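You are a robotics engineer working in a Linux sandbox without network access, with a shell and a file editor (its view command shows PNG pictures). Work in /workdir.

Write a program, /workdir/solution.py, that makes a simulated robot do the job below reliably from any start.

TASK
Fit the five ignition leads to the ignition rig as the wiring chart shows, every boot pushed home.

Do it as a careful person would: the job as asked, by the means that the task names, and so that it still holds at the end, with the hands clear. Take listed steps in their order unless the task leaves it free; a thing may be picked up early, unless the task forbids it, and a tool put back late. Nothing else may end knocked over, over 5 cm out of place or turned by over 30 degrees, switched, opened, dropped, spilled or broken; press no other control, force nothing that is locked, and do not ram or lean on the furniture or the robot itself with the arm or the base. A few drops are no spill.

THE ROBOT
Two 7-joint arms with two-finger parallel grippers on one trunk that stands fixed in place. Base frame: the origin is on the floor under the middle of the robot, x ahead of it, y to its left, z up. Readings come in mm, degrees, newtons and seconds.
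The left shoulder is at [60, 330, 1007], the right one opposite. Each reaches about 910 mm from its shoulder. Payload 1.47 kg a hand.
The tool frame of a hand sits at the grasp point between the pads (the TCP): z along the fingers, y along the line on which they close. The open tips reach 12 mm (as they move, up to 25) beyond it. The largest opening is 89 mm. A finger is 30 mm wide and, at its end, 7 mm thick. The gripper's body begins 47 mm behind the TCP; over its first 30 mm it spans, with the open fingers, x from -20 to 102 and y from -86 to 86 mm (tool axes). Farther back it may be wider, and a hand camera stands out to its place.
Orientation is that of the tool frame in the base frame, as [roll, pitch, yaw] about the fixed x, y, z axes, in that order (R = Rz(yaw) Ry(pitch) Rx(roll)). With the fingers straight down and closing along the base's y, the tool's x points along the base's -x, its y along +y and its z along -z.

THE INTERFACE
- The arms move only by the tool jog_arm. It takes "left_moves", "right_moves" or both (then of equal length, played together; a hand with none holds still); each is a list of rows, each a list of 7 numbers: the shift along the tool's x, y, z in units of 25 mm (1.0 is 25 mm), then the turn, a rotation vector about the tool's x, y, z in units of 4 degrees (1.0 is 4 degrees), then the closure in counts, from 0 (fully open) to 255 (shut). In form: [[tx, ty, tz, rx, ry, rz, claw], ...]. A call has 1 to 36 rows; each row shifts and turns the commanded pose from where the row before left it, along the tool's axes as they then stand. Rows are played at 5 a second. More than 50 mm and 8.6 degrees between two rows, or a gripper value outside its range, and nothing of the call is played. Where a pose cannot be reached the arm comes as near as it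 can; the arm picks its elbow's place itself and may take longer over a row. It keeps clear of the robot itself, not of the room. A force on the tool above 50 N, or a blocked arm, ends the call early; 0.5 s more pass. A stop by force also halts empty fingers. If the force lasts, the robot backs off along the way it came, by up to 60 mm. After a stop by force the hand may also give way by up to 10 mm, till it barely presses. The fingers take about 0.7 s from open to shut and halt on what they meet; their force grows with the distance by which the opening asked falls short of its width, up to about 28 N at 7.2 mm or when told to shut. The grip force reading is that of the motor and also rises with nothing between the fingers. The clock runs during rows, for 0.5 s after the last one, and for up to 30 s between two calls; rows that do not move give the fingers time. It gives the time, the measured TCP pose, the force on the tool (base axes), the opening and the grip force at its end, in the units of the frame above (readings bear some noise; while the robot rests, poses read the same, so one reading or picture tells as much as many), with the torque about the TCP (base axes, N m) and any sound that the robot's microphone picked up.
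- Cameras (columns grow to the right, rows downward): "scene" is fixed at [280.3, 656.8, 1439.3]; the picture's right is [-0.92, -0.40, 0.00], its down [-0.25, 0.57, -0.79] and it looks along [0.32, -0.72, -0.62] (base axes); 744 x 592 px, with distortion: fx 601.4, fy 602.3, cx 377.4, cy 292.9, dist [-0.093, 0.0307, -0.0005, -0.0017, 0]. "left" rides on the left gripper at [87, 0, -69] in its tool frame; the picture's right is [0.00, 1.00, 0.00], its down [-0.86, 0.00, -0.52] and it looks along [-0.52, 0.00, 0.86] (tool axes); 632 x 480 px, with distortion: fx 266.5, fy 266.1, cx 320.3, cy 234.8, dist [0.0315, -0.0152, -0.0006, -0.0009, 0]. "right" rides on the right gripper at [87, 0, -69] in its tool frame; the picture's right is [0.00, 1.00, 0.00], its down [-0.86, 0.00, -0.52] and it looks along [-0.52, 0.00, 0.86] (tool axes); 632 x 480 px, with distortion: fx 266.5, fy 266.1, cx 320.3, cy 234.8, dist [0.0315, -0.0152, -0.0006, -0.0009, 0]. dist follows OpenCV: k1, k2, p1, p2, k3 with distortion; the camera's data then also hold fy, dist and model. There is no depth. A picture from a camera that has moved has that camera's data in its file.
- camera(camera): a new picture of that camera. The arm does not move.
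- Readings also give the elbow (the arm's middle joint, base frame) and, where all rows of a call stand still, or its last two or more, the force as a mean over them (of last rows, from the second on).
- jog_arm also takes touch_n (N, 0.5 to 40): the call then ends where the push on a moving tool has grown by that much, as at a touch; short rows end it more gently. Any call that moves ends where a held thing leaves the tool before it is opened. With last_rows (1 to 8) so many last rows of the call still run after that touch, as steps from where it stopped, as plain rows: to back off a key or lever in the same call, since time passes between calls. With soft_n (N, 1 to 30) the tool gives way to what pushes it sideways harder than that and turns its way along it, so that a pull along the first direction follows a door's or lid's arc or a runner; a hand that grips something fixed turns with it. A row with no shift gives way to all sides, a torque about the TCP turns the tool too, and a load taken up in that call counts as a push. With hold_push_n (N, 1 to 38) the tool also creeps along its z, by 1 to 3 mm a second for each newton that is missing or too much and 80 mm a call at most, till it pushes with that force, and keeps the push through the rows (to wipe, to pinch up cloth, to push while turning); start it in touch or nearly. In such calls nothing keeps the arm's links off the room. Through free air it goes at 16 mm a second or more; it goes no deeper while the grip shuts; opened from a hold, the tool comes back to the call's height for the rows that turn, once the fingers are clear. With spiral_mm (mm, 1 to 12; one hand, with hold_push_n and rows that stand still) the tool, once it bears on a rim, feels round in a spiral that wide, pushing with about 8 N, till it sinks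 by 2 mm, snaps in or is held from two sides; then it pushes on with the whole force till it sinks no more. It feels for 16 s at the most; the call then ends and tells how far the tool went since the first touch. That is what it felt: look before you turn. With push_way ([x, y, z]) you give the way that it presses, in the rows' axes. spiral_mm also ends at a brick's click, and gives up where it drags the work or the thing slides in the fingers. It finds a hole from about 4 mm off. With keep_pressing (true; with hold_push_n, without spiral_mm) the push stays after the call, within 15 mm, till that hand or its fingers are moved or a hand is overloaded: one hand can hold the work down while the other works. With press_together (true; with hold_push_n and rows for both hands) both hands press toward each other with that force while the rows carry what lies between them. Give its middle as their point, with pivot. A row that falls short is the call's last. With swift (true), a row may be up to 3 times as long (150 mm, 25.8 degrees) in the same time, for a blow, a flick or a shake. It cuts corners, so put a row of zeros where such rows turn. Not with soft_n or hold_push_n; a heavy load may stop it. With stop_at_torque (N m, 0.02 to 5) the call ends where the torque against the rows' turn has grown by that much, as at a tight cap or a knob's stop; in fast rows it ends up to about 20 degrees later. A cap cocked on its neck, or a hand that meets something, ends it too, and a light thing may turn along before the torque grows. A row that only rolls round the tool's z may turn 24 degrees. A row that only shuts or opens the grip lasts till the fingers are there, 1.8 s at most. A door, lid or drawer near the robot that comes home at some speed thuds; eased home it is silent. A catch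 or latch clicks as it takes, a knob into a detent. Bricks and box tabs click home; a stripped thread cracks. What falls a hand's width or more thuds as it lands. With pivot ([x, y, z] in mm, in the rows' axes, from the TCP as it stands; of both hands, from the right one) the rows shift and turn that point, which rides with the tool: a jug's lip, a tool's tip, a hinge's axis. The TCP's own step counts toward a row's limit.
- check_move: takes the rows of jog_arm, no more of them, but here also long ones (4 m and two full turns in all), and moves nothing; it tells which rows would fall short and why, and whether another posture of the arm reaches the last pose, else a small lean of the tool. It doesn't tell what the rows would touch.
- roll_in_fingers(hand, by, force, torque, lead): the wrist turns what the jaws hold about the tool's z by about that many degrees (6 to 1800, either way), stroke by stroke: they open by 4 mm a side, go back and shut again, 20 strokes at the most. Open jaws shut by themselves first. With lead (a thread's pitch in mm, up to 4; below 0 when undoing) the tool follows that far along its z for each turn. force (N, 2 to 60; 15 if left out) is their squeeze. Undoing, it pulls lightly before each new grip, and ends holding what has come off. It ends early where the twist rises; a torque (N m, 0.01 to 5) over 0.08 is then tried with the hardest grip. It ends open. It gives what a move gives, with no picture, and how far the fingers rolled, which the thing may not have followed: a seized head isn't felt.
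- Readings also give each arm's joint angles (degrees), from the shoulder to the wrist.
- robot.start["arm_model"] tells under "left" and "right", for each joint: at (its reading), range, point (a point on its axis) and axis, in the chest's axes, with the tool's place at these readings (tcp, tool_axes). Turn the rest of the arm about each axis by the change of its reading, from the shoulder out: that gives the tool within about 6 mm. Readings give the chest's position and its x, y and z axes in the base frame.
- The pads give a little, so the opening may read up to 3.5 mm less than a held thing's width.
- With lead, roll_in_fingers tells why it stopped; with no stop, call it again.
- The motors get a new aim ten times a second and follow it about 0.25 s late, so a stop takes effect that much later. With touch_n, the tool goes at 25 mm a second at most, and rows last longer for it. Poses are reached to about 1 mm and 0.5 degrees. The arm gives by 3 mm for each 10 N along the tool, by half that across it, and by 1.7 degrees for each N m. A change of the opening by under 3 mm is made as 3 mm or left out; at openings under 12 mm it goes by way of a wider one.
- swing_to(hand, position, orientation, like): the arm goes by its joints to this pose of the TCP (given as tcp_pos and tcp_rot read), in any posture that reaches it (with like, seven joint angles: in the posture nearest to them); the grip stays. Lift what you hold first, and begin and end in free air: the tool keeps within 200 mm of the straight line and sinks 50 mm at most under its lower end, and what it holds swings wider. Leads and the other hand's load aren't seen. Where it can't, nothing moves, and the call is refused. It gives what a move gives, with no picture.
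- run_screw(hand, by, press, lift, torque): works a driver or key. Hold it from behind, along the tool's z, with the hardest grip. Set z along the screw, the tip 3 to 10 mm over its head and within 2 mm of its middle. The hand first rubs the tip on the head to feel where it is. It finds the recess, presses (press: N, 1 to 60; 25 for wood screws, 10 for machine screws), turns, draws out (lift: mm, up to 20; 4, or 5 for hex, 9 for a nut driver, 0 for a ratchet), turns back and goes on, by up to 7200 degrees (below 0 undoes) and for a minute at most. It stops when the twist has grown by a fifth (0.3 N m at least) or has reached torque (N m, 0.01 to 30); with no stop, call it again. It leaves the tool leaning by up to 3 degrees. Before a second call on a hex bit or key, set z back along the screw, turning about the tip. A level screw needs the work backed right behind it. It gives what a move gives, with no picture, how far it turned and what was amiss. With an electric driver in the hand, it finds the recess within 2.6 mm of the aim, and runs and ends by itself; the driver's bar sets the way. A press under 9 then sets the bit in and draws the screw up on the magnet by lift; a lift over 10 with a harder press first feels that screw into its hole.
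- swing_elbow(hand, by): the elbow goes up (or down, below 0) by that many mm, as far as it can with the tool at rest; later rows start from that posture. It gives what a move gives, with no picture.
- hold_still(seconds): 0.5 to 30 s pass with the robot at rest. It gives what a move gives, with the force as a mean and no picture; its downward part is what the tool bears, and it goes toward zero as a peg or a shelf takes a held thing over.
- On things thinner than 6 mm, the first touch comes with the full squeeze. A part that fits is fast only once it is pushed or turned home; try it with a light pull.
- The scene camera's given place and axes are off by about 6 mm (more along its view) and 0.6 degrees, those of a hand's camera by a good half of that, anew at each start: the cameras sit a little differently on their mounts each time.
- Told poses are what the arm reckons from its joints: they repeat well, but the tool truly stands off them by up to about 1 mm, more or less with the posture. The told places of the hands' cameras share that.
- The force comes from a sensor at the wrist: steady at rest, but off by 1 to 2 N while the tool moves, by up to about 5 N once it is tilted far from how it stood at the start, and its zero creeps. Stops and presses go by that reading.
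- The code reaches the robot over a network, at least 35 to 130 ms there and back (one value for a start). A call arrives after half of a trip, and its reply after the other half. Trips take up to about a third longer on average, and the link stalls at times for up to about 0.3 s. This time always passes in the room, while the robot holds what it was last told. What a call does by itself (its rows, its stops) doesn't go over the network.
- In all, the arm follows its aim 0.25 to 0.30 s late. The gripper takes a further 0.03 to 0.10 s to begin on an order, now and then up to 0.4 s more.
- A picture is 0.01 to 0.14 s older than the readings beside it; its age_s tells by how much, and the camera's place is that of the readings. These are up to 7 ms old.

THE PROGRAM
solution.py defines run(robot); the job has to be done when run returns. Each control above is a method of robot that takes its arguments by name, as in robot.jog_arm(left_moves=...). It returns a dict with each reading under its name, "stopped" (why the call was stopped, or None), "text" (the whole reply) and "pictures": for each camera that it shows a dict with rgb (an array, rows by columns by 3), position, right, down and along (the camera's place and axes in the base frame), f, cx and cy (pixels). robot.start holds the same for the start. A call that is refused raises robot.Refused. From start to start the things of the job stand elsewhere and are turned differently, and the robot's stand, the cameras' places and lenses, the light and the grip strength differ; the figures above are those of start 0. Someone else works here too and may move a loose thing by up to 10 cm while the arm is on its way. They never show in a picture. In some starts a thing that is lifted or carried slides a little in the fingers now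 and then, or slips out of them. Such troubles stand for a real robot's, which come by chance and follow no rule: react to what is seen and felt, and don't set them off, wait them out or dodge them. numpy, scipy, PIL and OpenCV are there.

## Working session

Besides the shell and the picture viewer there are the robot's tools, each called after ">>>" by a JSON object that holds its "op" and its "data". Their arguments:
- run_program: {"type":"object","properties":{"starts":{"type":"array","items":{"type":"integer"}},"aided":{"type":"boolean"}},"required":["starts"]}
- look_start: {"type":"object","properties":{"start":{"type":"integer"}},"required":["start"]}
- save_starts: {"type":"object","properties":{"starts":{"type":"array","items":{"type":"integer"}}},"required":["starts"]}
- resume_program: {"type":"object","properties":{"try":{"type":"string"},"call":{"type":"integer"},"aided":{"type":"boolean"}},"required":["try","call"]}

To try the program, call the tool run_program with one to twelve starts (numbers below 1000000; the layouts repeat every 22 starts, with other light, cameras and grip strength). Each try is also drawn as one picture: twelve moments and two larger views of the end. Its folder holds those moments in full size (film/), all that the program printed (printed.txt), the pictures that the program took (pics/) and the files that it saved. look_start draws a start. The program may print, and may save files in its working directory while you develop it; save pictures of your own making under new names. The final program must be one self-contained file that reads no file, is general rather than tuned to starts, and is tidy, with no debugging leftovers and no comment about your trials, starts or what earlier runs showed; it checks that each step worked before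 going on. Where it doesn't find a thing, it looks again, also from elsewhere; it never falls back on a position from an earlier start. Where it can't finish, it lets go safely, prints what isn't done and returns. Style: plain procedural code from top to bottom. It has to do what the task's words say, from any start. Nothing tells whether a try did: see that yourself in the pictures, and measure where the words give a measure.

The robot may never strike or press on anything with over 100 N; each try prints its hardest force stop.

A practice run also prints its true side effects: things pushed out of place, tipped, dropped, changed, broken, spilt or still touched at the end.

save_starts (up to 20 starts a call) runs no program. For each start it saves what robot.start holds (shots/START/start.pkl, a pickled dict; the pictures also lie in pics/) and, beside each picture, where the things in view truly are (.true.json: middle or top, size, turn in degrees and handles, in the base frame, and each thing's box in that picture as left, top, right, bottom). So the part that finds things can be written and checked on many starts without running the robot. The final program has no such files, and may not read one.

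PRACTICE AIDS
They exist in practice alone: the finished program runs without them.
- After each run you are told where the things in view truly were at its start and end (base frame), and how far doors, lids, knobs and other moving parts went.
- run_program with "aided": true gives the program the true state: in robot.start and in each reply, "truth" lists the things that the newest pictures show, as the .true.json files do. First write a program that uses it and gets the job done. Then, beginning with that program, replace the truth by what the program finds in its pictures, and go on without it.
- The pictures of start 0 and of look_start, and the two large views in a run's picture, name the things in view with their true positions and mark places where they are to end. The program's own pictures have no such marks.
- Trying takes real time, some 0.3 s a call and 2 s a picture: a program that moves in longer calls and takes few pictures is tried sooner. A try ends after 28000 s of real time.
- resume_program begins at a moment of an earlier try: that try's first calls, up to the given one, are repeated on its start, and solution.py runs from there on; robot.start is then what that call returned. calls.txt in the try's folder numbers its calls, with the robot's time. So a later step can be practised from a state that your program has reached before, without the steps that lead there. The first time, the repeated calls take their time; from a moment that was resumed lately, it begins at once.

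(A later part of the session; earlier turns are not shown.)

```bash
cd /workdir && cat src/i_hands.py
```

```text
# ---------------------------------------------------------------- taking and laying down

def sight_boot(job, view, expected):
    """The expected boot as this view shows it, and the heights of things round it."""
    shares = bench_map([view])
    boots = find_boots(shares)
    for boot in boots:
        if (boot.kind == expected.kind and length(boot.centre - expected.centre) < 16.0
                and abs(wrap(boot.heading - expected.heading)) < 30.0):
            return boot, height_map(job, shares, boots)
    raise Setback("a boot is no longer where it was seen")


def hover(job, grasp):
    """Look at a part from just above its grasp. An arm that gets there twisted starts afresh from its resting pose."""
    place, axes = grasp.pose
    move(job, {grasp.hand: (place - 60.0 * axes[:, 2], axes)}, rest=1)
    if abs(job.reading[grasp.hand + "_joint angles"][2]) > 85.0:
        withdraw(job, grasp.hand)
        move(job, {grasp.hand: (place - 60.0 * axes[:, 2], axes)}, rest=1)
    return look(job, grasp.hand)


def aim_at_boot(job, grasp, socket):
    """Look closely at a boot from two sides and choose the grasp anew."""
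    hand, boot, heading = grasp.hand, grasp.part, grasp.part.heading + grasp.turn
    for roll in np.array([-26.0, -20.0, 26.0]) * np.copysign(1.0, direction(heading + 90.0)[0]):
        pose = pose_looking_at(boot.centre, tool_axes(heading, -8.0, roll), 250.0)
        if reach_to_spare(job, hand, pose) > 20.0 and clearance(pose, FULL_OPENING, job.seated) > 15.0:
            break
    try_move(job, {hand: pose}, rest=1)
    side_view = look(job, hand)
    boot, _ = sight_boot(job, side_view, boot)
    near_view = hover(job, grasp)
    boot, heights = sight_boot(job, near_view, boot)
    boot, quality = refine_boot([side_view, near_view], boot)
    log_truth(job, 'quality %.2f' % quality, boot)  #DEV
    if boot.centre[2] < BENCH + boot.kind.radius + 2.0:
        boot.centre[2], boot.pitch = BENCH + boot.kind.radius, 0.0
    return best_grasp(job, hand, boot, heights, socket) if quality > 0.45 else None


def aim_at_cable(job, grasp):
    """Look closely at a piece of cable and choose the grasp anew. Loops over it are judged from high above."""
    piece, shares = grasp.part, bench_map([hover(job, grasp)])
    places = piece.centre + np.arange(-8.0, 9.0)[:, None] * direction(piece.heading + 90.0)
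    headings, own = piece.heading + np.arange(-24.0, 25.0, 4.0), blurred(shares[..., CHANNEL[piece.colour]], 2.0)
    seen = np.array([patch_mean(own, places, heading, np.arange(-16.0, 17.0, 2.0), [0.0]) for heading in headings])
    heading, place = np.unravel_index(seen.argmax(), seen.shape)
    piece = piece_of_cable(piece.colour, places[place], headings[heading])
    heights = job.heights if under_loops(piece.centre, job.seated) > 0.0 else height_map(job, shares, [])
    return best_grasp(job, grasp.hand, piece, heights) if seen.max() > 0.6 else None


def close_on(job, grasp):
    """Come down on a part along the fingers and grip it."""
    hand, (place, axes), radius = grasp.hand, grasp.pose, grasp.part.kind.radius
    log('   GRASP', hand, radius, 'along', grasp.along, 'turn', grasp.turn, 'lean', grasp.lean, 'roll', grasp.roll, 'depth', round(grasp.depth, 1))  #DEV
    job.opening[hand] = grasp.opening
    move(job, {hand: (place - 28.0 * axes[:, 2], axes)}, step=20.0, rest=1)
    if not try_move(job, {hand: grasp.pose}, step=3.0, touch_n=3.0):
        if (place - pose_of(job, hand)[0]) @ axes[:, 2] > max(2.5, grasp.depth - 2.0):
            raise Setback("a finger came down on something")
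        nudge(job, hand, -0.8 * axes[:, 2])
    set_opening(job, hand, 0.0)
    if not radius < job.reading[hand + "_width"] < 2 * radius + 1.5:
        set_opening(job, hand, grasp.opening)
        raise Setback("the fingers missed the lead")
    place, axes = pose_of(job, hand)
    grasp.offset = (grasp.part.centre - place) @ axes * [1.0, 0.0, 1.0] - [0.0, 0.0, 1.0]
    grasp.first_point, grasp.first_lean = in_hand(grasp, grasp.along), grasp.lean
    job.held[hand] = grasp


def pick(job, grasp, socket=None):
    """Take a loose boot or a piece of cable off the bench. The place counts as a failure until that has worked."""
    job.failures.append(grasp.part.centre)
    grasp = aim_at_cable(job, grasp) if grasp.part.kind == CABLE else aim_at_boot(job, grasp, socket)
    if grasp is None:
        raise Setback("the lead does not lie free")
    close_on(job, grasp)
    job.failures.pop()


def held_point(job, hand, along=0.0):
    """Where the point lies that is so far ahead of the held part's centre."""
    place, axes = pose_of(job, hand)
    return place + axes @ in_hand(job.held[hand], along)


def lifted(job, hand, height=CARRY_HEIGHT):
    return shifted(pose_of(job, hand), (height - held_point(job, hand)[2]) * UP)


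def release(job, hand):
    """Let go, opening no wider than the neighbouring sockets allow."""
    set_opening(job, hand, 2 * job.held.pop(hand).part.kind.radius + 3.5)


def lay_down(job, hand):
    """Lower the held part until it or the fingers touch, and let go."""
    try_move(job, {hand: lifted(job, hand, BENCH + job.held[hand].part.kind.radius + 1.0)}, step=5.0, touch_n=3.0)
    release(job, hand)


def carry_to(job, hand, place, heading, height):
    """Drag the held part at this height to a place on the bench, turning the short way round, and lay it down there."""
    grasp, side, now = job.held[hand], SIDE[hand], tool_angles(hand, pose_of(job, hand)[1])[0]
    heading = side * np.clip(side * (now + wrap(heading + grasp.turn - now)), -15.0, 300.0) - grasp.turn
    low = pose_holding(grasp, np.r_[place[:2], BENCH + 28.0], heading)
    high = shifted(low, (height - BENCH - 28.0) * (UP - 0.35 * direction(heading)))
    try_move(job, {hand: lifted(job, hand, height)}, step=5.0, touch_n=8.0)
    if try_move(job, {hand: high}, step=5.0, touch_n=8.0):
        try_move(job, {hand: low}, step=5.0, touch_n=5.0)
    lay_down(job, hand)


def shift_lead(job, shift):
    log('   SHIFT', round(shift.cost, 1), shift.grasp.hand, shift.grasp.part.colour, shift.grasp.part.kind.radius, shift.grasp.part.centre, '->', shift.place, round(shift.heading), round(shift.height))  #DEV
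    job.shifts += 1
    pick(job, shift.grasp)
    carry_to(job, shift.grasp.hand, shift.place, shift.heading, shift.height)


def lay_out(job, hand):
    """Lift a lead by the held boot until it hangs free, set its far end down beyond the loops and lay it straight.

    Where loops may lie over it, it is first drawn out sideways. A red lead is let go only once its far boot is seen
    in place.
    """
    grasp, other = job.held[hand], OTHER[hand]
    colour, span = grasp.part.colour, SPAN[grasp.part.colour]
    outward = 1.0 if colour == "blue" and grasp.turn else SIDE[hand]
    landing = np.array([-175.0, LANDINGS[colour][outward > 0.0], BENCH])
    stations = [(landing + [20.0, outward * beyond, height], roll) for beyond, height, roll in
                ((0.5 * span, span + 10.0, 40.0), (75.0, span, 40.0),
                 (0.6 * span, 0.7 * span, 10.0), (span - 40.0, 100.0, 0.0))]
    if job.seated - {grasp.socket} and outward == SIDE[hand]:
        stations.insert(0, (np.array([-215.0, 110.0 + 630.0 * outward, 120.0]), 0.0))
    log('   LAYOUT', hand, colour, grasp.turn, held_point(job, hand), landing)  #DEV
    withdraw(job, other)
    try_move(job, {other: shifted(resting_pose(other), 60.0 * SIDE[other] * LEFT)})
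    try_move(job, {hand: lifted(job, hand)}, step=5.0, touch_n=8.0)
    for _ in range(3):
        for place, roll in stations:
            try_move(job, {hand: pose_holding(grasp, place, 90.0 * outward, -roll * SIDE[hand])}, step=5.0, touch_n=8.0)
        if colour == "blue" or any(length(boot.centre - landing) < 80.0
                                   for boot in find_boots(bench_map([look(job, other)]))):
            break
        log('   LAYOUT again')  #DEV
    carry_to(job, hand, landing + outward * span * LEFT, 90.0 * outward, CARRY_HEIGHT)


def hoist(job, grasp):
    log('   HOIST', grasp.hand, grasp.part.centre)  #DEV
    job.shifts += 1
    pick(job, grasp)
    lay_out(job, grasp.hand)


def fetch(job, grasp, anchor):
    """Swing a cable that hangs from the anchor socket over the edge back on to the bench, nearly taut to stay there."""
    hand, tail = grasp.hand, mouth(anchor) - 45.0 * AHEAD
    log('   FETCH', grasp.part.centre, grasp.part.heading)  #DEV
    pick(job, grasp)
    place = tail + min(length((grasp.part.centre - tail)[:2]) + 7.0, 250.0) * direction(133.0 * SIDE[hand])
    carry_to(job, hand, place, 97.0 * SIDE[hand], BENCH + 115.0)


def draw_back(job, hand):
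    """Draw the held boot straight back until its tip is clear of the sockets."""
    for _ in range(3):
        inside = held_point(job, hand, job.held[hand].part.kind.tip)[0] + 11.0
        if inside > 3.0:
            nudge(job, hand, -min(inside, 40.0) * AHEAD, step=1.5)


def put_away(job, hand):
    """Let go of the lead safely: where it is, if that is just over the bench, or else out in the open."""
    grasp = job.held[hand]
    if held_point(job, hand)[2] < BENCH + 35.0 or grasp.part.kind == CABLE:
        return lay_down(job, hand)
    draw_back(job, hand)
    anchors = job.seated & set(job.sockets.values()) - {grasp.socket}
    if anchors or len(job.held) == 2:
        return carry_to(job, hand, *spot_aside(job, grasp, anchors), CARRY_HEIGHT)
    lay_out(job, hand)


# ---------------------------------------------------------------- plugging in

def feel_for_socket(job, hand):
    """Move the held boot on until it touches. An early touch shows that it has slid away from the hand's camera."""
    grasp = job.held[hand]
    nudge(job, hand, max(5.0 - held_point(job, hand, grasp.part.kind.tip)[0], 0.0) * AHEAD, step=1.5, touch_n=5.0)
    early, sight = -held_point(job, hand, grasp.part.kind.tip)[0], grasp.offset - CAMERA_MOUNT
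    if early > 1.0:
        log('   EARLY', early)  #DEV
        slide = early * sight / (pose_of(job, hand)[1] @ sight)[0]
        grasp.offset, grasp.first_point = grasp.offset + slide, grasp.first_point + slide


def push_home(job, hand, socket):
    """Push the held boot on, giving way sideways, until it snaps in or is stuck. Gives how far it lacks of home."""
    kind, unloaded, snaps = job.held[hand].part.kind, force_on(job, hand), job.snaps
    axes, full = pose_of(job, hand)[1], kind.tip - kind.front
    feel_for_socket(job, hand)
    aim, trend, depths = pose_of(job, hand)[0], np.zeros(3), []
    for _ in range(30):
        force = force_on(job, hand) - unloaded
        depths.append(held_point(job, hand, kind.tip)[0])
        log('      push', round(depths[-1], 1), force)  #DEV
        on_rim = depths[-1] < 5.0 and depths[-1] - depths[-3:][0] < 0.6
        if job.snaps > snaps or -force[0] > (14.0 if on_rim else 42.0) or depths[-1] > full + 4.0:
            break
        give = force * [0.0, 0.15, 0.28]
        trend += 0.4 * give
        step = give + trend + (2.0 if -force[0] < 33.0 else 1.3) * AHEAD
        aim = aim + step
        if not try_move(job, {hand: (pose_of(job, hand)[0] + step, axes)}):
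            aim = pose_of(job, hand)[0]
            break
    nudge(job, hand, pose_of(job, hand)[0] - aim)
    log('      unloaded', force_on(job, hand) - unloaded)  #DEV
    if job.snaps > snaps:
        job.snapped.add(socket)
    return full - depths[-1]


def line_up(job, hand, socket):
    """Hold the boot level before its socket, going by how the camera sees it in the hand. Gives that pose."""
    grasp, kind = job.held[hand], kind_for(socket)

    def pose_before():
        home = home_pose(job, grasp, socket, least_reach=2.0)
        if home is None:
            raise Setback(f"socket {socket} is out of reach with this grip")
        return shifted(home, (kind.front - kind.tip - 11.0) * AHEAD + kind.sag * UP)

    if held_point(job, hand)[2] > 20.0:
        move(job, {hand: shifted(pose_before(), CARRY_HEIGHT * UP)}, step=25.0)
    for _ in range(3):
        move(job, {hand: pose_before()}, step=5.0, rest=1, touch_n=6.0)
        lean = grasp.lean
        if not correct_grasp(look(job, hand), pose_of(job, hand), grasp) and job.setbacks < 2:
            raise Setback(f"the boot has slid too far in the {hand} hand")
        log_held(job, hand, 'before')  #DEV
        if abs(grasp.lean - lean) < 3.0:
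            break
    return pose_before()


def insert(job, hand, socket):
    """Push the held boot into its socket until it snaps home. If it meets the rim, aim a little off and try again."""
    job.held[hand].socket = socket
    for attempt, (left, up) in enumerate(AIMS):
        aim = shifted(line_up(job, hand, socket), np.array([6.0, left, up]))
        move(job, {hand: aim}, step=3.0, rest=1, touch_n=15.0)
        job.seated.add(socket)
        lacking = push_home(job, hand, socket)
        if socket in job.snapped or (attempt >= 2 and abs(lacking) < 3.0):
            log('   INSERT', socket, left, up, pose_of(job, hand)[0] - (home_pose(job, job.held[hand], socket) or [0])[0], force_on(job, hand))  #DEV
            release(job, hand)
            withdraw(job, hand)
            job.shifts = job.pushes[socket] = 0
            return
        log('   MISSED', socket, left, up)  #DEV
        draw_back(job, hand)
    raise Setback(f"the boot did not go into socket {socket}")


def take_seated(job, hand, socket, colour, out=0.0):
    """Grip the boot that sits in a socket, standing out by so much."""
    kind = kind_for(socket)
    centre = mouth(socket) - (kind.front + out) * AHEAD
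    boot = SimpleNamespace(kind=kind, colour=colour, centre=centre, heading=0.0, pitch=0.0)
    for lean in (0.0, 10.0, 20.0):
        grasp = grasp_on(hand, boot, kind.grip - 1.0, lean, 0.0, job.heights * 0.0)
        home = home_pose(job, grasp, socket)
        if home:
            grasp.pose, grasp.opening = shifted(home, UP - out * AHEAD), grasp.opening - 3.0
            job.opening[hand], grasp.socket = grasp.opening, socket
            move(job, {hand: shifted(grasp.pose, -70.0 * home[1][:, 2])})
            close_on(job, grasp)
            return
    raise Setback(f"the boot in socket {socket} is out of reach")


def unplug(job, hand, socket, colour):
    """Pull out the one seated boot of a lead, and lay the whole lead out in the open."""
    take_seated(job, hand, socket, colour)
    job.snapped.discard(socket)
    draw_back(job, hand)
    lay_out(job, hand)


def goes_taut(job, sockets):
    """Draw the two ends of a red lead apart, held or seated: only the ends of one and the same lead stop that."""
    def tail(hand):
        kind = kind_for(sockets[hand])
        if hand in job.held:
            return held_point(job, hand, kind.tail)
        return mouth(sockets[hand]) + (kind.tail - kind.front) * AHEAD

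    hand, other = HANDS if "left" in job.held else HANDS[::-1]
    if other not in job.held:
        move(job, {hand: lifted(job, hand)}, step=5.0, touch_n=8.0)
        heading = 102.0 * SIDE[hand]
        spot = tail(other) + (CABLE_LENGTH["red"] - 25.0) * direction(heading) + CARRY_HEIGHT * UP
        try_move(job, {hand: pose_holding(job.held[hand], spot, heading)}, step=5.0, touch_n=5.0)
    apart = tail(hand) - tail(other)
    nudge(job, hand, (CABLE_LENGTH["red"] + 12.0 - length(apart)) * unit(apart),
          step=1.5 if length(apart) > 440.0 else 4.0, touch_n=4.0)
    log('   TAUT', round(length(apart), 1), round(length(tail(hand) - tail(other)), 1), bool(job.reading["stopped"]))  #DEV
    return bool(job.reading["stopped"])


def fit_red(job, sockets, grasps):
    """Take the loose ends of a red lead, make sure that they belong together, and plug them in."""
    for hand, grasp in grasps.items():
        pick(job, grasp, sockets[hand])
    move(job, {hand: shifted(pose_of(job, hand), 20.0 * UP - 2.0 * SIDE[hand] * LEFT) for hand in grasps}, step=10.0)
    if not goes_taut(job, sockets):
        for hand in grasps:
            nudge(job, hand, min(450.0 - held_point(job, hand)[1], 0.0) * LEFT, step=5.0, touch_n=8.0)
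            job.failures.append(held_point(job, hand))
            job.strangers.append(held_point(job, hand))
            lay_down(job, hand)
        raise Setback("two boots turned out not to belong to one lead")
    move(job, {hand: shifted(lifted(job, hand), -30.0 * SIDE[hand] * LEFT) for hand in grasps}, step=20.0)
    if len(grasps) == 2:
        near = mouth(sockets["right"]) + CARRY_HEIGHT * UP
        move(job, {"right": pose_holding(job.held["right"], near - 70.0 * AHEAD, 0.0),
                   "left": pose_holding(job.held["left"], near + [-125.0, 340.0, 0.0], 45.0)}, step=25.0)
    for hand in sorted(grasps, reverse=True):
        insert(job, hand, sockets[hand])


def fit_blue(job, socket, grasp, lead):
    """Take one end of the blue lead and plug it in. A loose far end is first drawn along, lest it be swept outward."""
    hand, before = grasp.hand, mouth(socket) + [-75.0, -25.0, CARRY_HEIGHT]
    pick(job, grasp, socket)
    move(job, {hand: lifted(job, hand)}, step=5.0, touch_n=8.0)
    if len(lead.ends) == 2 and job.held[hand].turn:
        heading = heading_of(before - lead.path[-1])
        move(job, {hand: pose_holding(job.held[hand], before, heading)}, step=5.0, touch_n=8.0)
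    move(job, {hand: pose_holding(job.held[hand], before, 0.0)}, step=5.0, touch_n=8.0)
    insert(job, hand, socket)
```

```bash
cd /workdir && cat src/h_plan.py src/f_move.py
```

```text
# ---------------------------------------------------------------- choosing how to hold

def hand_for(colour, side):
    """The left hand serves the cylinder head; the right one the distributor and the coil."""
    return side if colour == "red" else "right"


def reach_to_spare(job, hand, pose):
    """How much farther the arm could go at this pose, without overstretching or crossing to the other arm's side."""
    place, axes = pose
    wrist = job.rig[0] + (place - WRIST_BEHIND * axes[:, 2]) @ job.rig[1].T - SHOULDER * [1.0, SIDE[hand], 1.0]
    along = wrist @ job.rig[1] @ axes[:, 2]
    return np.minimum(WRIST_REACH - np.hypot(along, np.sqrt(length(wrist) ** 2 - along ** 2) - WRIST_OFFSET),
                      100.0 + SIDE[hand] * (place[..., 1] - 110.0))


def gripper_points(opening):
    """Points on the gripper's outline in the tool's frame: fingers and their links, camera and motor."""
    levels = np.arange(-60.0, 26.0, 5.0)
    widths = opening / 2 + np.interp(levels, [-53, -43, -35, -25, -10, 5, 25], [53, 49, 35, 28, 15, 8, 7])
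    parts = [grid(np.linspace(-1, 1, 5) * (15.0 if z > -15 else 20.0), [-width, width], [z])
             for z, width in zip(levels, widths)]
    parts += [grid(np.linspace(20, 102, 7), np.linspace(-30, 30, 5), [-47.0]),
              grid([-50.0], np.linspace(-35, 35, 6), [-70.0, -110.0])]
    return np.vstack([part.reshape(-1, 3) for part in parts])


def clearance(pose, opening, sockets):
    """How far the gripper stays from the rig and from boots that sit in these sockets."""
    boxes = RIG_BOXES + [(mouth(socket) + [-45, -8, -60], mouth(socket) + [0, 8, 7]) for socket in sockets]
    points = pose[0] + gripper_points(opening) @ pose[1].T
    return min(length(np.maximum(np.maximum(low - points, points - high), 0.0)).min() for low, high in boxes)


def under_loops(points, sockets):
    """How deep points lie under the loops of cable that hang from these sockets; below 0 a hand can work there."""
    ys, (x, y, _) = [SOCKETS[socket] for socket in sockets], np.moveaxis(points, -1, 0)
    across = np.minimum(y - min(ys, default=np.inf) + 45.0, max(ys, default=0.0) + 55.0 - y)
    return across - 0.8 * np.maximum(-120.0 - x, 0.0)


def draw_path(image, points, value, thickness):
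    cv2.polylines(image, [np.stack(cells_of(points)[::-1], -1).astype(np.int32)], False, value, thickness)


def height_map(job, shares, boots):
    """How high things stand above the bench in each cell of its map. Cable among the loops may hang high up."""
    cable = np.where(under_loops(grid(MAP_X, MAP_Y, [BENCH]), job.seated) > 20.0, 30.0, 2.0 * CABLE.radius)
    heights = np.maximum(cable * (shares[..., RED] + shares[..., BLUE] > 0.5),
                         16.0 * (cv2.blur(shares[..., BROWN], (3, 3)) > 0.6))
    for boot in boots:
        draw_path(heights, point_on(boot, np.array([[boot.kind.front], [boot.kind.tip - 5.0]])), 13.0, 9)
    return heights


def grasp_on(hand, part, along, lean, roll, heights):
    """A grasp on a boot or a piece of cable, as deep as the bench and the things beside the part allow.

    Its depth is how far the fingertips pass the part's axis; its offset is the part's centre in the tool's frame.
    The hand is turned half round if its wrist cannot point the way that the part does.
    """
    turn = 180.0 * (abs(wrap(part.heading - (135.0 if part.kind == CABLE else 78.0) * SIDE[hand])) > 90.0)
    axes = tool_axes(part.heading + turn, lean + (-part.pitch if turn else part.pitch), roll)
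    point, opening = point_on(part, along), 2 * part.kind.radius + 7.0
    depth = 6.5
    fingertip, rib = (15.0, [1.5, 4.0, 6.5], 0.0), (10.0, [10.0, 14.0, 18.0], RIB_START)
    for sign, (spread, widths, rise) in itertools.product((-1.0, 1.0), (fingertip, rib)):
        underside = grid(np.linspace(-spread, spread, 16), sign * (opening / 2 + np.array(widths)), [-rise])
        corners = underside.reshape(-1, 3) @ axes.T + point
        room = np.sort(corners[:, 2] - BENCH - heights[cells_of(corners)])
        depth = min(depth, (room[2] - 1.2) / -axes[2, 2])
    place = point - axes[:, 2] * (FINGER_LENGTH - depth)
    return SimpleNamespace(hand=hand, part=part, along=along, turn=turn, lean=lean, roll=roll, opening=opening,
                           depth=depth, pose=(place, axes), offset=(part.centre - place) @ axes, socket=None)


def pose_holding(grasp, centre, heading, roll=0.0):
    """The tool pose that puts the held part level at this place."""
    axes = tool_axes(heading + grasp.turn, grasp.lean, roll)
    return centre - axes @ grasp.offset, axes


def home_pose(job, grasp, socket, least_reach=20.0):
    """The most upright tool pose with the held boot home in this socket; None if the arm cannot get there."""
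    poses = [pose_holding(grasp, mouth(socket) - grasp.part.kind.front * AHEAD, 0.0, -SIDE[grasp.hand] * roll)
             for roll in np.arange(0.0, 25.0, 4.0)]
    poses = [pose for pose in poses if reach_to_spare(job, grasp.hand, pose) > least_reach
             and clearance(pose, grasp.opening - 4.0, job.seated - {socket}) > 0.5]
    return max(poses, key=lambda pose: min(reach_to_spare(job, grasp.hand, pose), 20.0), default=None)


def best_grasp(job, hand, part, heights, socket=None):
    """The best way for a hand to take a part, or None. Given a socket, it must serve to push the boot in there."""
    rolls = [0.0, -7.0, 7.0, -14.0, 14.0, -21.0, 21.0, -28.0, 28.0]
    if socket:
        options, least = itertools.product([0.0, -4.0], [0.0, 5.0, 10.0, -15.0], rolls[:5]), 2.0
    elif part.kind == CABLE:
        options, least = [(0.0, 0.0, 0.0)], 2.0
    else:
        options, least = itertools.product([0.0, -8.0, 9.0, 18.0], [0.0, 10.0, -15.0], rolls), -1.5
    grasps = []
    for shift, lean, roll in options:
        grasp = grasp_on(hand, part, part.kind.grip + shift, lean, roll, heights)
        grasp.cost = (abs(shift) + 1.5 * abs(lean) + 0.5 * abs(roll)) / 20.0 + max(5.5 - grasp.depth, 0.0) / 4.0
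        grasps.append(grasp)
    for grasp in sorted(grasps, key=lambda grasp: grasp.cost):
        if (grasp.depth > least and reach_to_spare(job, hand, grasp.pose) > 15.0
                and clearance(grasp.pose, grasp.opening, job.seated) > 3.0
                and (not socket or home_pose(job, grasp, socket))):
            return grasp
    return None


def failures_at(job, part):
    return sum(length(part.centre[:2] - place[:2]) < 12.0 for place in job.failures)


def fitting_grasps(job, lead, sockets):
    """Grasps, by side, on those of a lead's boots that can go straight from where they lie into their sockets."""
    grasps = {side: best_grasp(job, hand_for(lead.colour, side), boot, job.heights, sockets[side])
              for side, boot in lead.ends.items() if not failures_at(job, boot)}
    return {side: grasp for side, grasp in grasps.items() if grasp}


# ---------------------------------------------------------------- choosing where to move a lead that lies badly

def awkwardness(job, hand, centres, headings, heights, loops):
    """How badly a boot would lie for this hand at each of these places, with loops at these sockets; 0 is best."""
    x, y, _ = np.moveaxis(centres, -1, 0)
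    bounds = (ramp(x, -95.0, -45.0) * ramp(y, -260.0, -215.0) * ramp(-y, -450.0, -410.0) + ramp(x, -50.0, 20.0)
              + ramp(-x, 215.0, 265.0) + ramp(y, 465.0, 505.0) + ramp(-y, 455.0, 495.0)
              + 1.5 * ramp(under_loops(centres, loops), -20.0, 20.0)
              + 0.25 * ramp(under_loops(centres, "D2"), -20.0, 40.0)
              + ramp(-reach_to_spare(job, hand, (centres + 18.0 * UP, tool_axes(0.0))), -40.0, 40.0))
    alongs, crowded = np.arange(-35.0, 26.0, 5.0), np.minimum(heights, 16.0)
    return (4.0 * bounds + 1.5 * patch_mean(crowded, centres, headings, alongs, np.arange(-21.0, 22.0, 3.0))
            + patch_mean(crowded, centres, headings, alongs, np.arange(-36.0, 37.0, 3.0))
            + 0.4 * patch_mean(crowded, centres, headings, np.arange(-140.0, -35.0, 5.0), np.arange(-9.0, 10.0, 3.0)))


def piece_of_cable(colour, place, heading):
    centre = np.r_[place[:2], BENCH + CABLE.radius]
    return SimpleNamespace(kind=CABLE, colour=colour, centre=centre, heading=heading, pitch=0.0)


def holds_on(job, lead, side):
    """Grasps on the boot at one end of a lead and on its cable, each with how far behind that boot it lies.

    The blue lead is not held on the left of the loops, as it would wind round them on its way to the right.
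    """
    hand, boot, path = hand_for(lead.colour, side), lead.ends.get(side), lead.path[::int(SIDE[side])]
    free = ((job.shares[..., CHANNEL[lead.colour]][cells_of(path)] > 0.5) & (path[:, 0] > FRONT_EDGE + 15.0)
            & (under_loops(path, job.seated) < 0.0))
    parts = [(boot, 0.0)] if boot else []
    parts += [(piece_of_cable(lead.colour, path[index], heading_of(path[index - 3] - path[index + 3])),
               36.0 + index * PATH_STEP) for index in range(5, int(0.6 * len(path)), 2) if free[index]]
    holds = []
    for part, behind in parts:
        grasp = best_grasp(job, hand, part, job.heights)
        if grasp and not (lead.colour == "blue" and job.seated and part.centre[1] > 0.0):
            grasp.behind = behind
            grasp.cost += 10.0 * failures_at(job, part)
            holds.append(grasp)
    return holds


def pieces_at_edge(job, hand, colour, leads):
    """Pieces of a cable that runs over the bench's front edge and is not one of these leads, the best to take first."""
    crossings = grid([FRONT_EDGE], np.arange(-420.0, 500.0), [BENCH])
    for lead in leads:
        crossings = crossings[distances(crossings, lead.path) > 12.0]
    headings = SIDE[hand] * np.arange(116.0, 225.0, 4.0)
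    seen = np.array([patch_mean(job.shares[..., CHANNEL[colour]], crossings, np.full(len(crossings), heading),
                                np.arange(-44.0, -3.0, 2.0), [-2.5, 0.0, 2.5]) for heading in headings])
    heading, crossing = np.unravel_index(seen.argmax(), seen.shape)
    log('   EDGE', round(seen.max(), 2), crossings[crossing], headings[heading])  #DEV
    pieces = [piece_of_cable(colour, crossings[crossing] - back * direction(headings[heading]), headings[heading])
              for back in (24.0, 37.0, 11.0, 50.0) if seen.max() > 0.45]
    return sorted(pieces, key=lambda piece: failures_at(job, piece))


def best_shift_of(job, lead, bad_sides, loops, anchor=None):
    """The best way to drag a lead so that the boots on its bad sides come to lie well, and the others still do.

    One end is carried to a new place. The stiff cable pulls or pushes the other along, unless that sits in the
    anchor socket.
    """
    others = job.heights.copy()
    draw_path(others, lead.path, 0.0, 13)
    for boot in lead.ends.values():
        draw_path(others, point_on(boot, np.array([[boot.kind.tail], [boot.kind.tip]])), 0.0, 25)
    spots = grid(np.arange(-260.0, 1.0, 10.0), np.arange(-480.0, 491.0, 10.0), [BENCH]).reshape(-1, 3)
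    best = SimpleNamespace(cost=np.inf)
    for side, far_side in (HANDS, HANDS[::-1]):
        holds = holds_on(job, lead, side) if side in lead.ends or not anchor else []
        if not holds:
            continue
        grasp = min(holds, key=lambda grasp: grasp.cost + grasp.behind / 70.0)
        behind, path = grasp.behind, lead.path[::-int(SIDE[side])] * [1.0, 1.0, 0.0] + BENCH * UP
        far, near = (path[end] + 36.0 * unit(path[end] - path[inner]) for end, inner in ((0, 3), (-1, -4)))
        headings = heading_of(spots - path[len(path) // 3])
        places = spots - behind * direction(headings)
        costs = (grasp.cost + behind / 70.0 + length(spots - near) / 250.0
                 + awkwardness(job, grasp.hand, spots, headings, others, loops))
        too_far = reach_to_spare(job, grasp.hand, (places + 120.0 * UP, tool_axes(0.0))) < 15.0
        costs[(length(spots - near) < 25.0) | too_far] = np.inf
        if anchor:
            costs += 10.0 * ramp(length(spots - mouth(anchor)), SPAN[lead.colour] - 70.0, SPAN[lead.colour] - 20.0)
        else:
            pull = length(spots - far) - SPAN[lead.colour]
            courses = unit(spots - near)
            closest = near + np.clip(courses @ (far - near), 0.0, length(spots - near))[:, None] * courses
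            push = np.maximum(length(near - far) - length(closest - far) - 10.0, 0.0)
            passed = path[np.clip(pull / 2 / PATH_STEP, 0, len(path) - 1).astype(int)]
            followed = np.where(pull[:, None] > 0.0, spots + SPAN[lead.colour] * unit(passed - spots),
                                far + 0.8 * push[:, None] * unit(far - spots))
            far_hand = hand_for(lead.colour, far_side)
            after = awkwardness(job, far_hand, followed, heading_of(passed - spots), others, loops)
            stays = length(followed - far) < (30.0 if far_side in bad_sides else 10.0)
            left_bad = 0.0 if far_side not in bad_sides else 12.0 if side in bad_sides else np.inf
            costs += np.where(stays, left_bad, 0.7 + np.minimum(after, 10.0)) + 6.0 * ramp(push, 0.0, 150.0)
        index = costs.argmin()
        if costs[index] < best.cost:
            sideways = abs((places[index] - grasp.part.centre) @ direction(grasp.part.heading + 90.0))
            best = SimpleNamespace(cost=costs[index], grasp=grasp, place=places[index], heading=headings[index],
                                   height=BENCH + min(38.0 + 0.4 * sideways + 0.5 * behind, 130.0))
    return best


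def feeding_shift(job):
    """A short shift that works the blue lead out from under the loops, holding its cable in a gap between them."""
    blue, headings = blurred(job.shares[..., BLUE], 2.0), np.arange(-160.0, -19.0, 5.0)
    room = cv2.distanceTransform((job.shares[..., RED] < 0.5).astype(np.uint8), cv2.DIST_L2, 3)
    places, best = grid(MAP_X, MAP_Y, [BENCH])[::2, ::2][blue[::2, ::2] > 0.8], SimpleNamespace(cost=np.inf)
    places = places[(under_loops(places, job.seated) > 0.0) & (places[:, 0] < 0.0)]
    for place in places:
        seen = patch_mean(blue, place, headings, np.arange(-16.0, 17.0, 2.0), [0.0])
        piece = piece_of_cable("blue", place, headings[seen.argmax()])
        travel = min(room[cells_of(place - 6.0 * LEFT)], 50.0)
        cost = 22.0 - travel / 6.0 - 3.0 * seen.max() + 10.0 * failures_at(job, piece)
        grasp = cost < best.cost and best_grasp(job, "left" if place[1] > 150.0 else "right", piece, job.heights)
        if grasp:
            way = heading_of(OPEN_BENCH - place)
            turn = np.clip(wrap(way - heading_of(places[places[:, 1].argmin()] - 30.0 * LEFT - place)), -25.0, 25.0)
            best = SimpleNamespace(cost=cost, grasp=grasp, place=place + max(travel, 20.0) * direction(way),
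                                   heading=piece.heading + turn, height=BENCH + 28.0)
    return best


def spot_aside(job, grasp, anchors):
    """A free place and a heading for the held end of a lead, such that its cable does not spring off the bench."""
    side, span = SIDE[grasp.hand], SPAN[grasp.part.colour]
    y, heading = (SOCKETS[min(anchors)] + side * 0.73 * span, 75.0) if anchors else (145.0 + side * 240.0, 96.0)
    spots = grid(np.arange(-160.0, -109.0, 10.0), y + np.array([-15.0, 0.0, 15.0]), [BENCH]).reshape(-1, 3)
    costs = awkwardness(job, grasp.hand, spots, np.full(len(spots), heading * side), job.heights, job.seated)
    return spots[costs.argmin()], heading * side + grasp.turn


# ---------------------------------------------------------------- moving the arms

def pose_of(job, hand):
    rotation = Rotation.from_euler("xyz", job.reading[hand + "_tcp_rot"], degrees=True)
    return relative(job.rig, (np.array(job.reading[hand + "_tcp_pos"], float), rotation.as_matrix()))


def force_on(job, hand):
    return job.rig[1].T @ np.array(job.reading[hand + "_contact_force"], float)


def rows_along(track, opening):
    """Rows that lead along a track, each point of which is a place followed by heading, lean and roll."""
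    poses = [(point[:3], tool_axes(*point[3:])) for point in track]
    steps = [relative(pose, following) for pose, following in zip(poses, poses[1:])]
    return [[*(shift / 25.0).tolist(), *(Rotation.from_matrix(turn).as_rotvec(degrees=True) / 4.0).tolist(),
             255.0 * (1.0 - opening / FULL_OPENING)] for shift, turn in steps]


def play(job, rows, **options):
    """Play rows for one hand or both. True if nothing stopped them; a Setback if a hand lost what it held."""
    for first in range(0, max(map(len, rows.values())), 36):
        job.reading = job.robot.jog_arm(**{hand + "_moves": rows[hand][first:first + 36] for hand in rows}, **options)
        trace(job, rows, options)  #DEV
        job.snaps += "snap" in job.reading["text"]
        lost = [hand for hand, grasp in job.held.items() if job.reading[hand + "_width"] < 0.8 * grasp.part.kind.radius]
        for hand in lost:
            del job.held[hand]
        if lost:
            raise Setback(f"the lead slipped out of the {lost[0]} hand")
        if job.reading["stopped"]:
            return False
    return True


def try_move(job, goals, step=45.0, rest=0, **options):
    """Move hands together, each straight to its goal. True if they got there."""
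    ways = {hand: np.array([np.r_[place, tool_angles(hand, axes)] for place, axes in (pose_of(job, hand), goal)])
            for hand, goal in goals.items()}
    count = max(max(length((end - start)[:3]) / step, length((end - start)[3:]) / 7.0) for start, end in ways.values())
    weights = np.r_[0.4, np.ones(int(np.ceil(count))), 0.4] if count > 1 else np.ones(1)
    shares = np.r_[0.0, np.cumsum(weights) / weights.sum(), np.ones(rest)]
    rows = {hand: rows_along(start + np.outer(shares, end - start), job.opening[hand])
            for hand, (start, end) in ways.items()}
    return play(job, rows, **options) and all(
        length(pose_of(job, hand)[0] - place) < 8.0 and angle_between(pose_of(job, hand)[1], axes) < 4.0
        for hand, (place, axes) in goals.items())


def move(job, goals, **options):
    if not try_move(job, goals, **options):
        raise Setback(job.reading["stopped"] or "an arm fell short of its goal")


def nudge(job, hand, shift, **options):
    return try_move(job, {hand: shifted(pose_of(job, hand), shift)}, **options)


def set_opening(job, hand, opening):
    job.opening[hand] = opening
    nudge(job, hand, np.zeros(3), rest=1)


def swing(job, hand, pose):
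    """Bring an empty hand that is in free air to a pose, with its arm's joints far from their ends."""
    place, axes = compose(job.rig, pose)
    try:
        job.reading = job.robot.swing_to(hand=hand, position=place.tolist(), like=EASY_JOINTS,
                                         orientation=Rotation.from_matrix(axes).as_euler("xyz", degrees=True).tolist())
        trace(job, [hand], {})  #DEV
    except job.robot.Refused as refusal:  #DEV
        log('REFUSED', refusal); try_move(job, {hand: pose})  #DEV
    except job.robot.Refused:
        try_move(job, {hand: pose})


def shed_cable(job, hand):
    """If a cable clings to the empty hand, give way to it sideways until it drops off."""
    for _ in range(4):
        if length(force_on(job, hand)) > 3.5:
            nudge(job, hand, 15.0 * unit(force_on(job, hand) * [1.0, 1.0, 0.0]), step=5.0, touch_n=5.0)


def withdraw(job, hand):
    """Draw an empty hand back along its fingers, lift it over the rig and take it to its resting pose."""
    if pose_of(job, hand)[0][2] < 50.0:
        nudge(job, hand, -28.0 * pose_of(job, hand)[1][:, 2], step=15.0)
        if pose_of(job, hand)[0][2] < 45.0:
            nudge(job, hand, (60.0 - pose_of(job, hand)[0][2]) * UP, step=25.0)
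        shed_cable(job, hand)
    job.opening[hand] = FULL_OPENING
    arrived = try_move(job, {hand: resting_pose(hand)})
    joints = job.reading[hand + "_joint angles"]
    if not arrived or abs(joints[2]) > 45.0 or joints[6] > 0.0:
        swing(job, hand, resting_pose(hand))


def look(job, hand):
    view = view_of(take_picture(job, hand), job.camera_error[hand], job.rig)
    view.shares = colour_shares(view.rgb, bench_colour(view))
    return view


def take_picture(job, hand):
    return keep(job, hand, job.robot.camera(camera=hand))  #DEV
    return job.robot.camera(camera=hand)["pictures"][hand]


def pose_looking_at(target, axes, distance):
    """The tool pose whose camera has the target in the middle of its picture."""
    return target - axes @ (CAMERA_MOUNT + distance * CAMERA_AXIS), axes


def pose_over(hand, x, y):
    """The tool pose whose camera looks down on the bench from high over this spot."""
    axes = tool_axes(8.0 * SIDE[hand], -8.0)
    return np.array([x, y, 271.0]) - axes @ CAMERA_MOUNT, axes


def resting_pose(hand):
    return pose_over(hand, -200.0, 100.0 + 330.0 * SIDE[hand])
```

```bash
cd /workdir/dev && cat surveys.py; SC=0.62 COLS=2 python surveys.py 060_start500044 0 1 2 3 4 5 6 7 8 9; cp ../v/m1.png ../v/a1.png; SC=0.62 COLS=2 python surveys.py 060_start500044 10 11 12 13 14 15 16 17 18 19; cp ../v/m1.png ../v/a2.png; grep -n -i "stop\|force" ../runs/060_start500044/calls.txt | head; head -5 ../runs/060_start500044/calls.txt
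```

```text
from lib import *
run=sys.argv[1]; want=[int(a) for a in sys.argv[2:]]
fs=[f for f in sorted(glob.glob(rundir(run)+'/snap*.pkl')) if 'survey' in pickle.load(open(f,'rb'))['tag']]
ims=[]
for k in range(len(fs)//4):
    if want and k not in want: continue
    vs=[lib_ld(f)['view'] for f in fs[4*k:4*k+4]]
    ims.append(upright(rgb_map(vs),'step %d'%k,float(os.environ.get("SC",0.55))))
save('m1',tile(ims,int(os.environ.get("COLS",3))))
1 2.9 s swing_to
2 5.0 s swing_to
3 7.6 s jog_arm
4 7.7 s camera
5 10.1 s jog_arm
```

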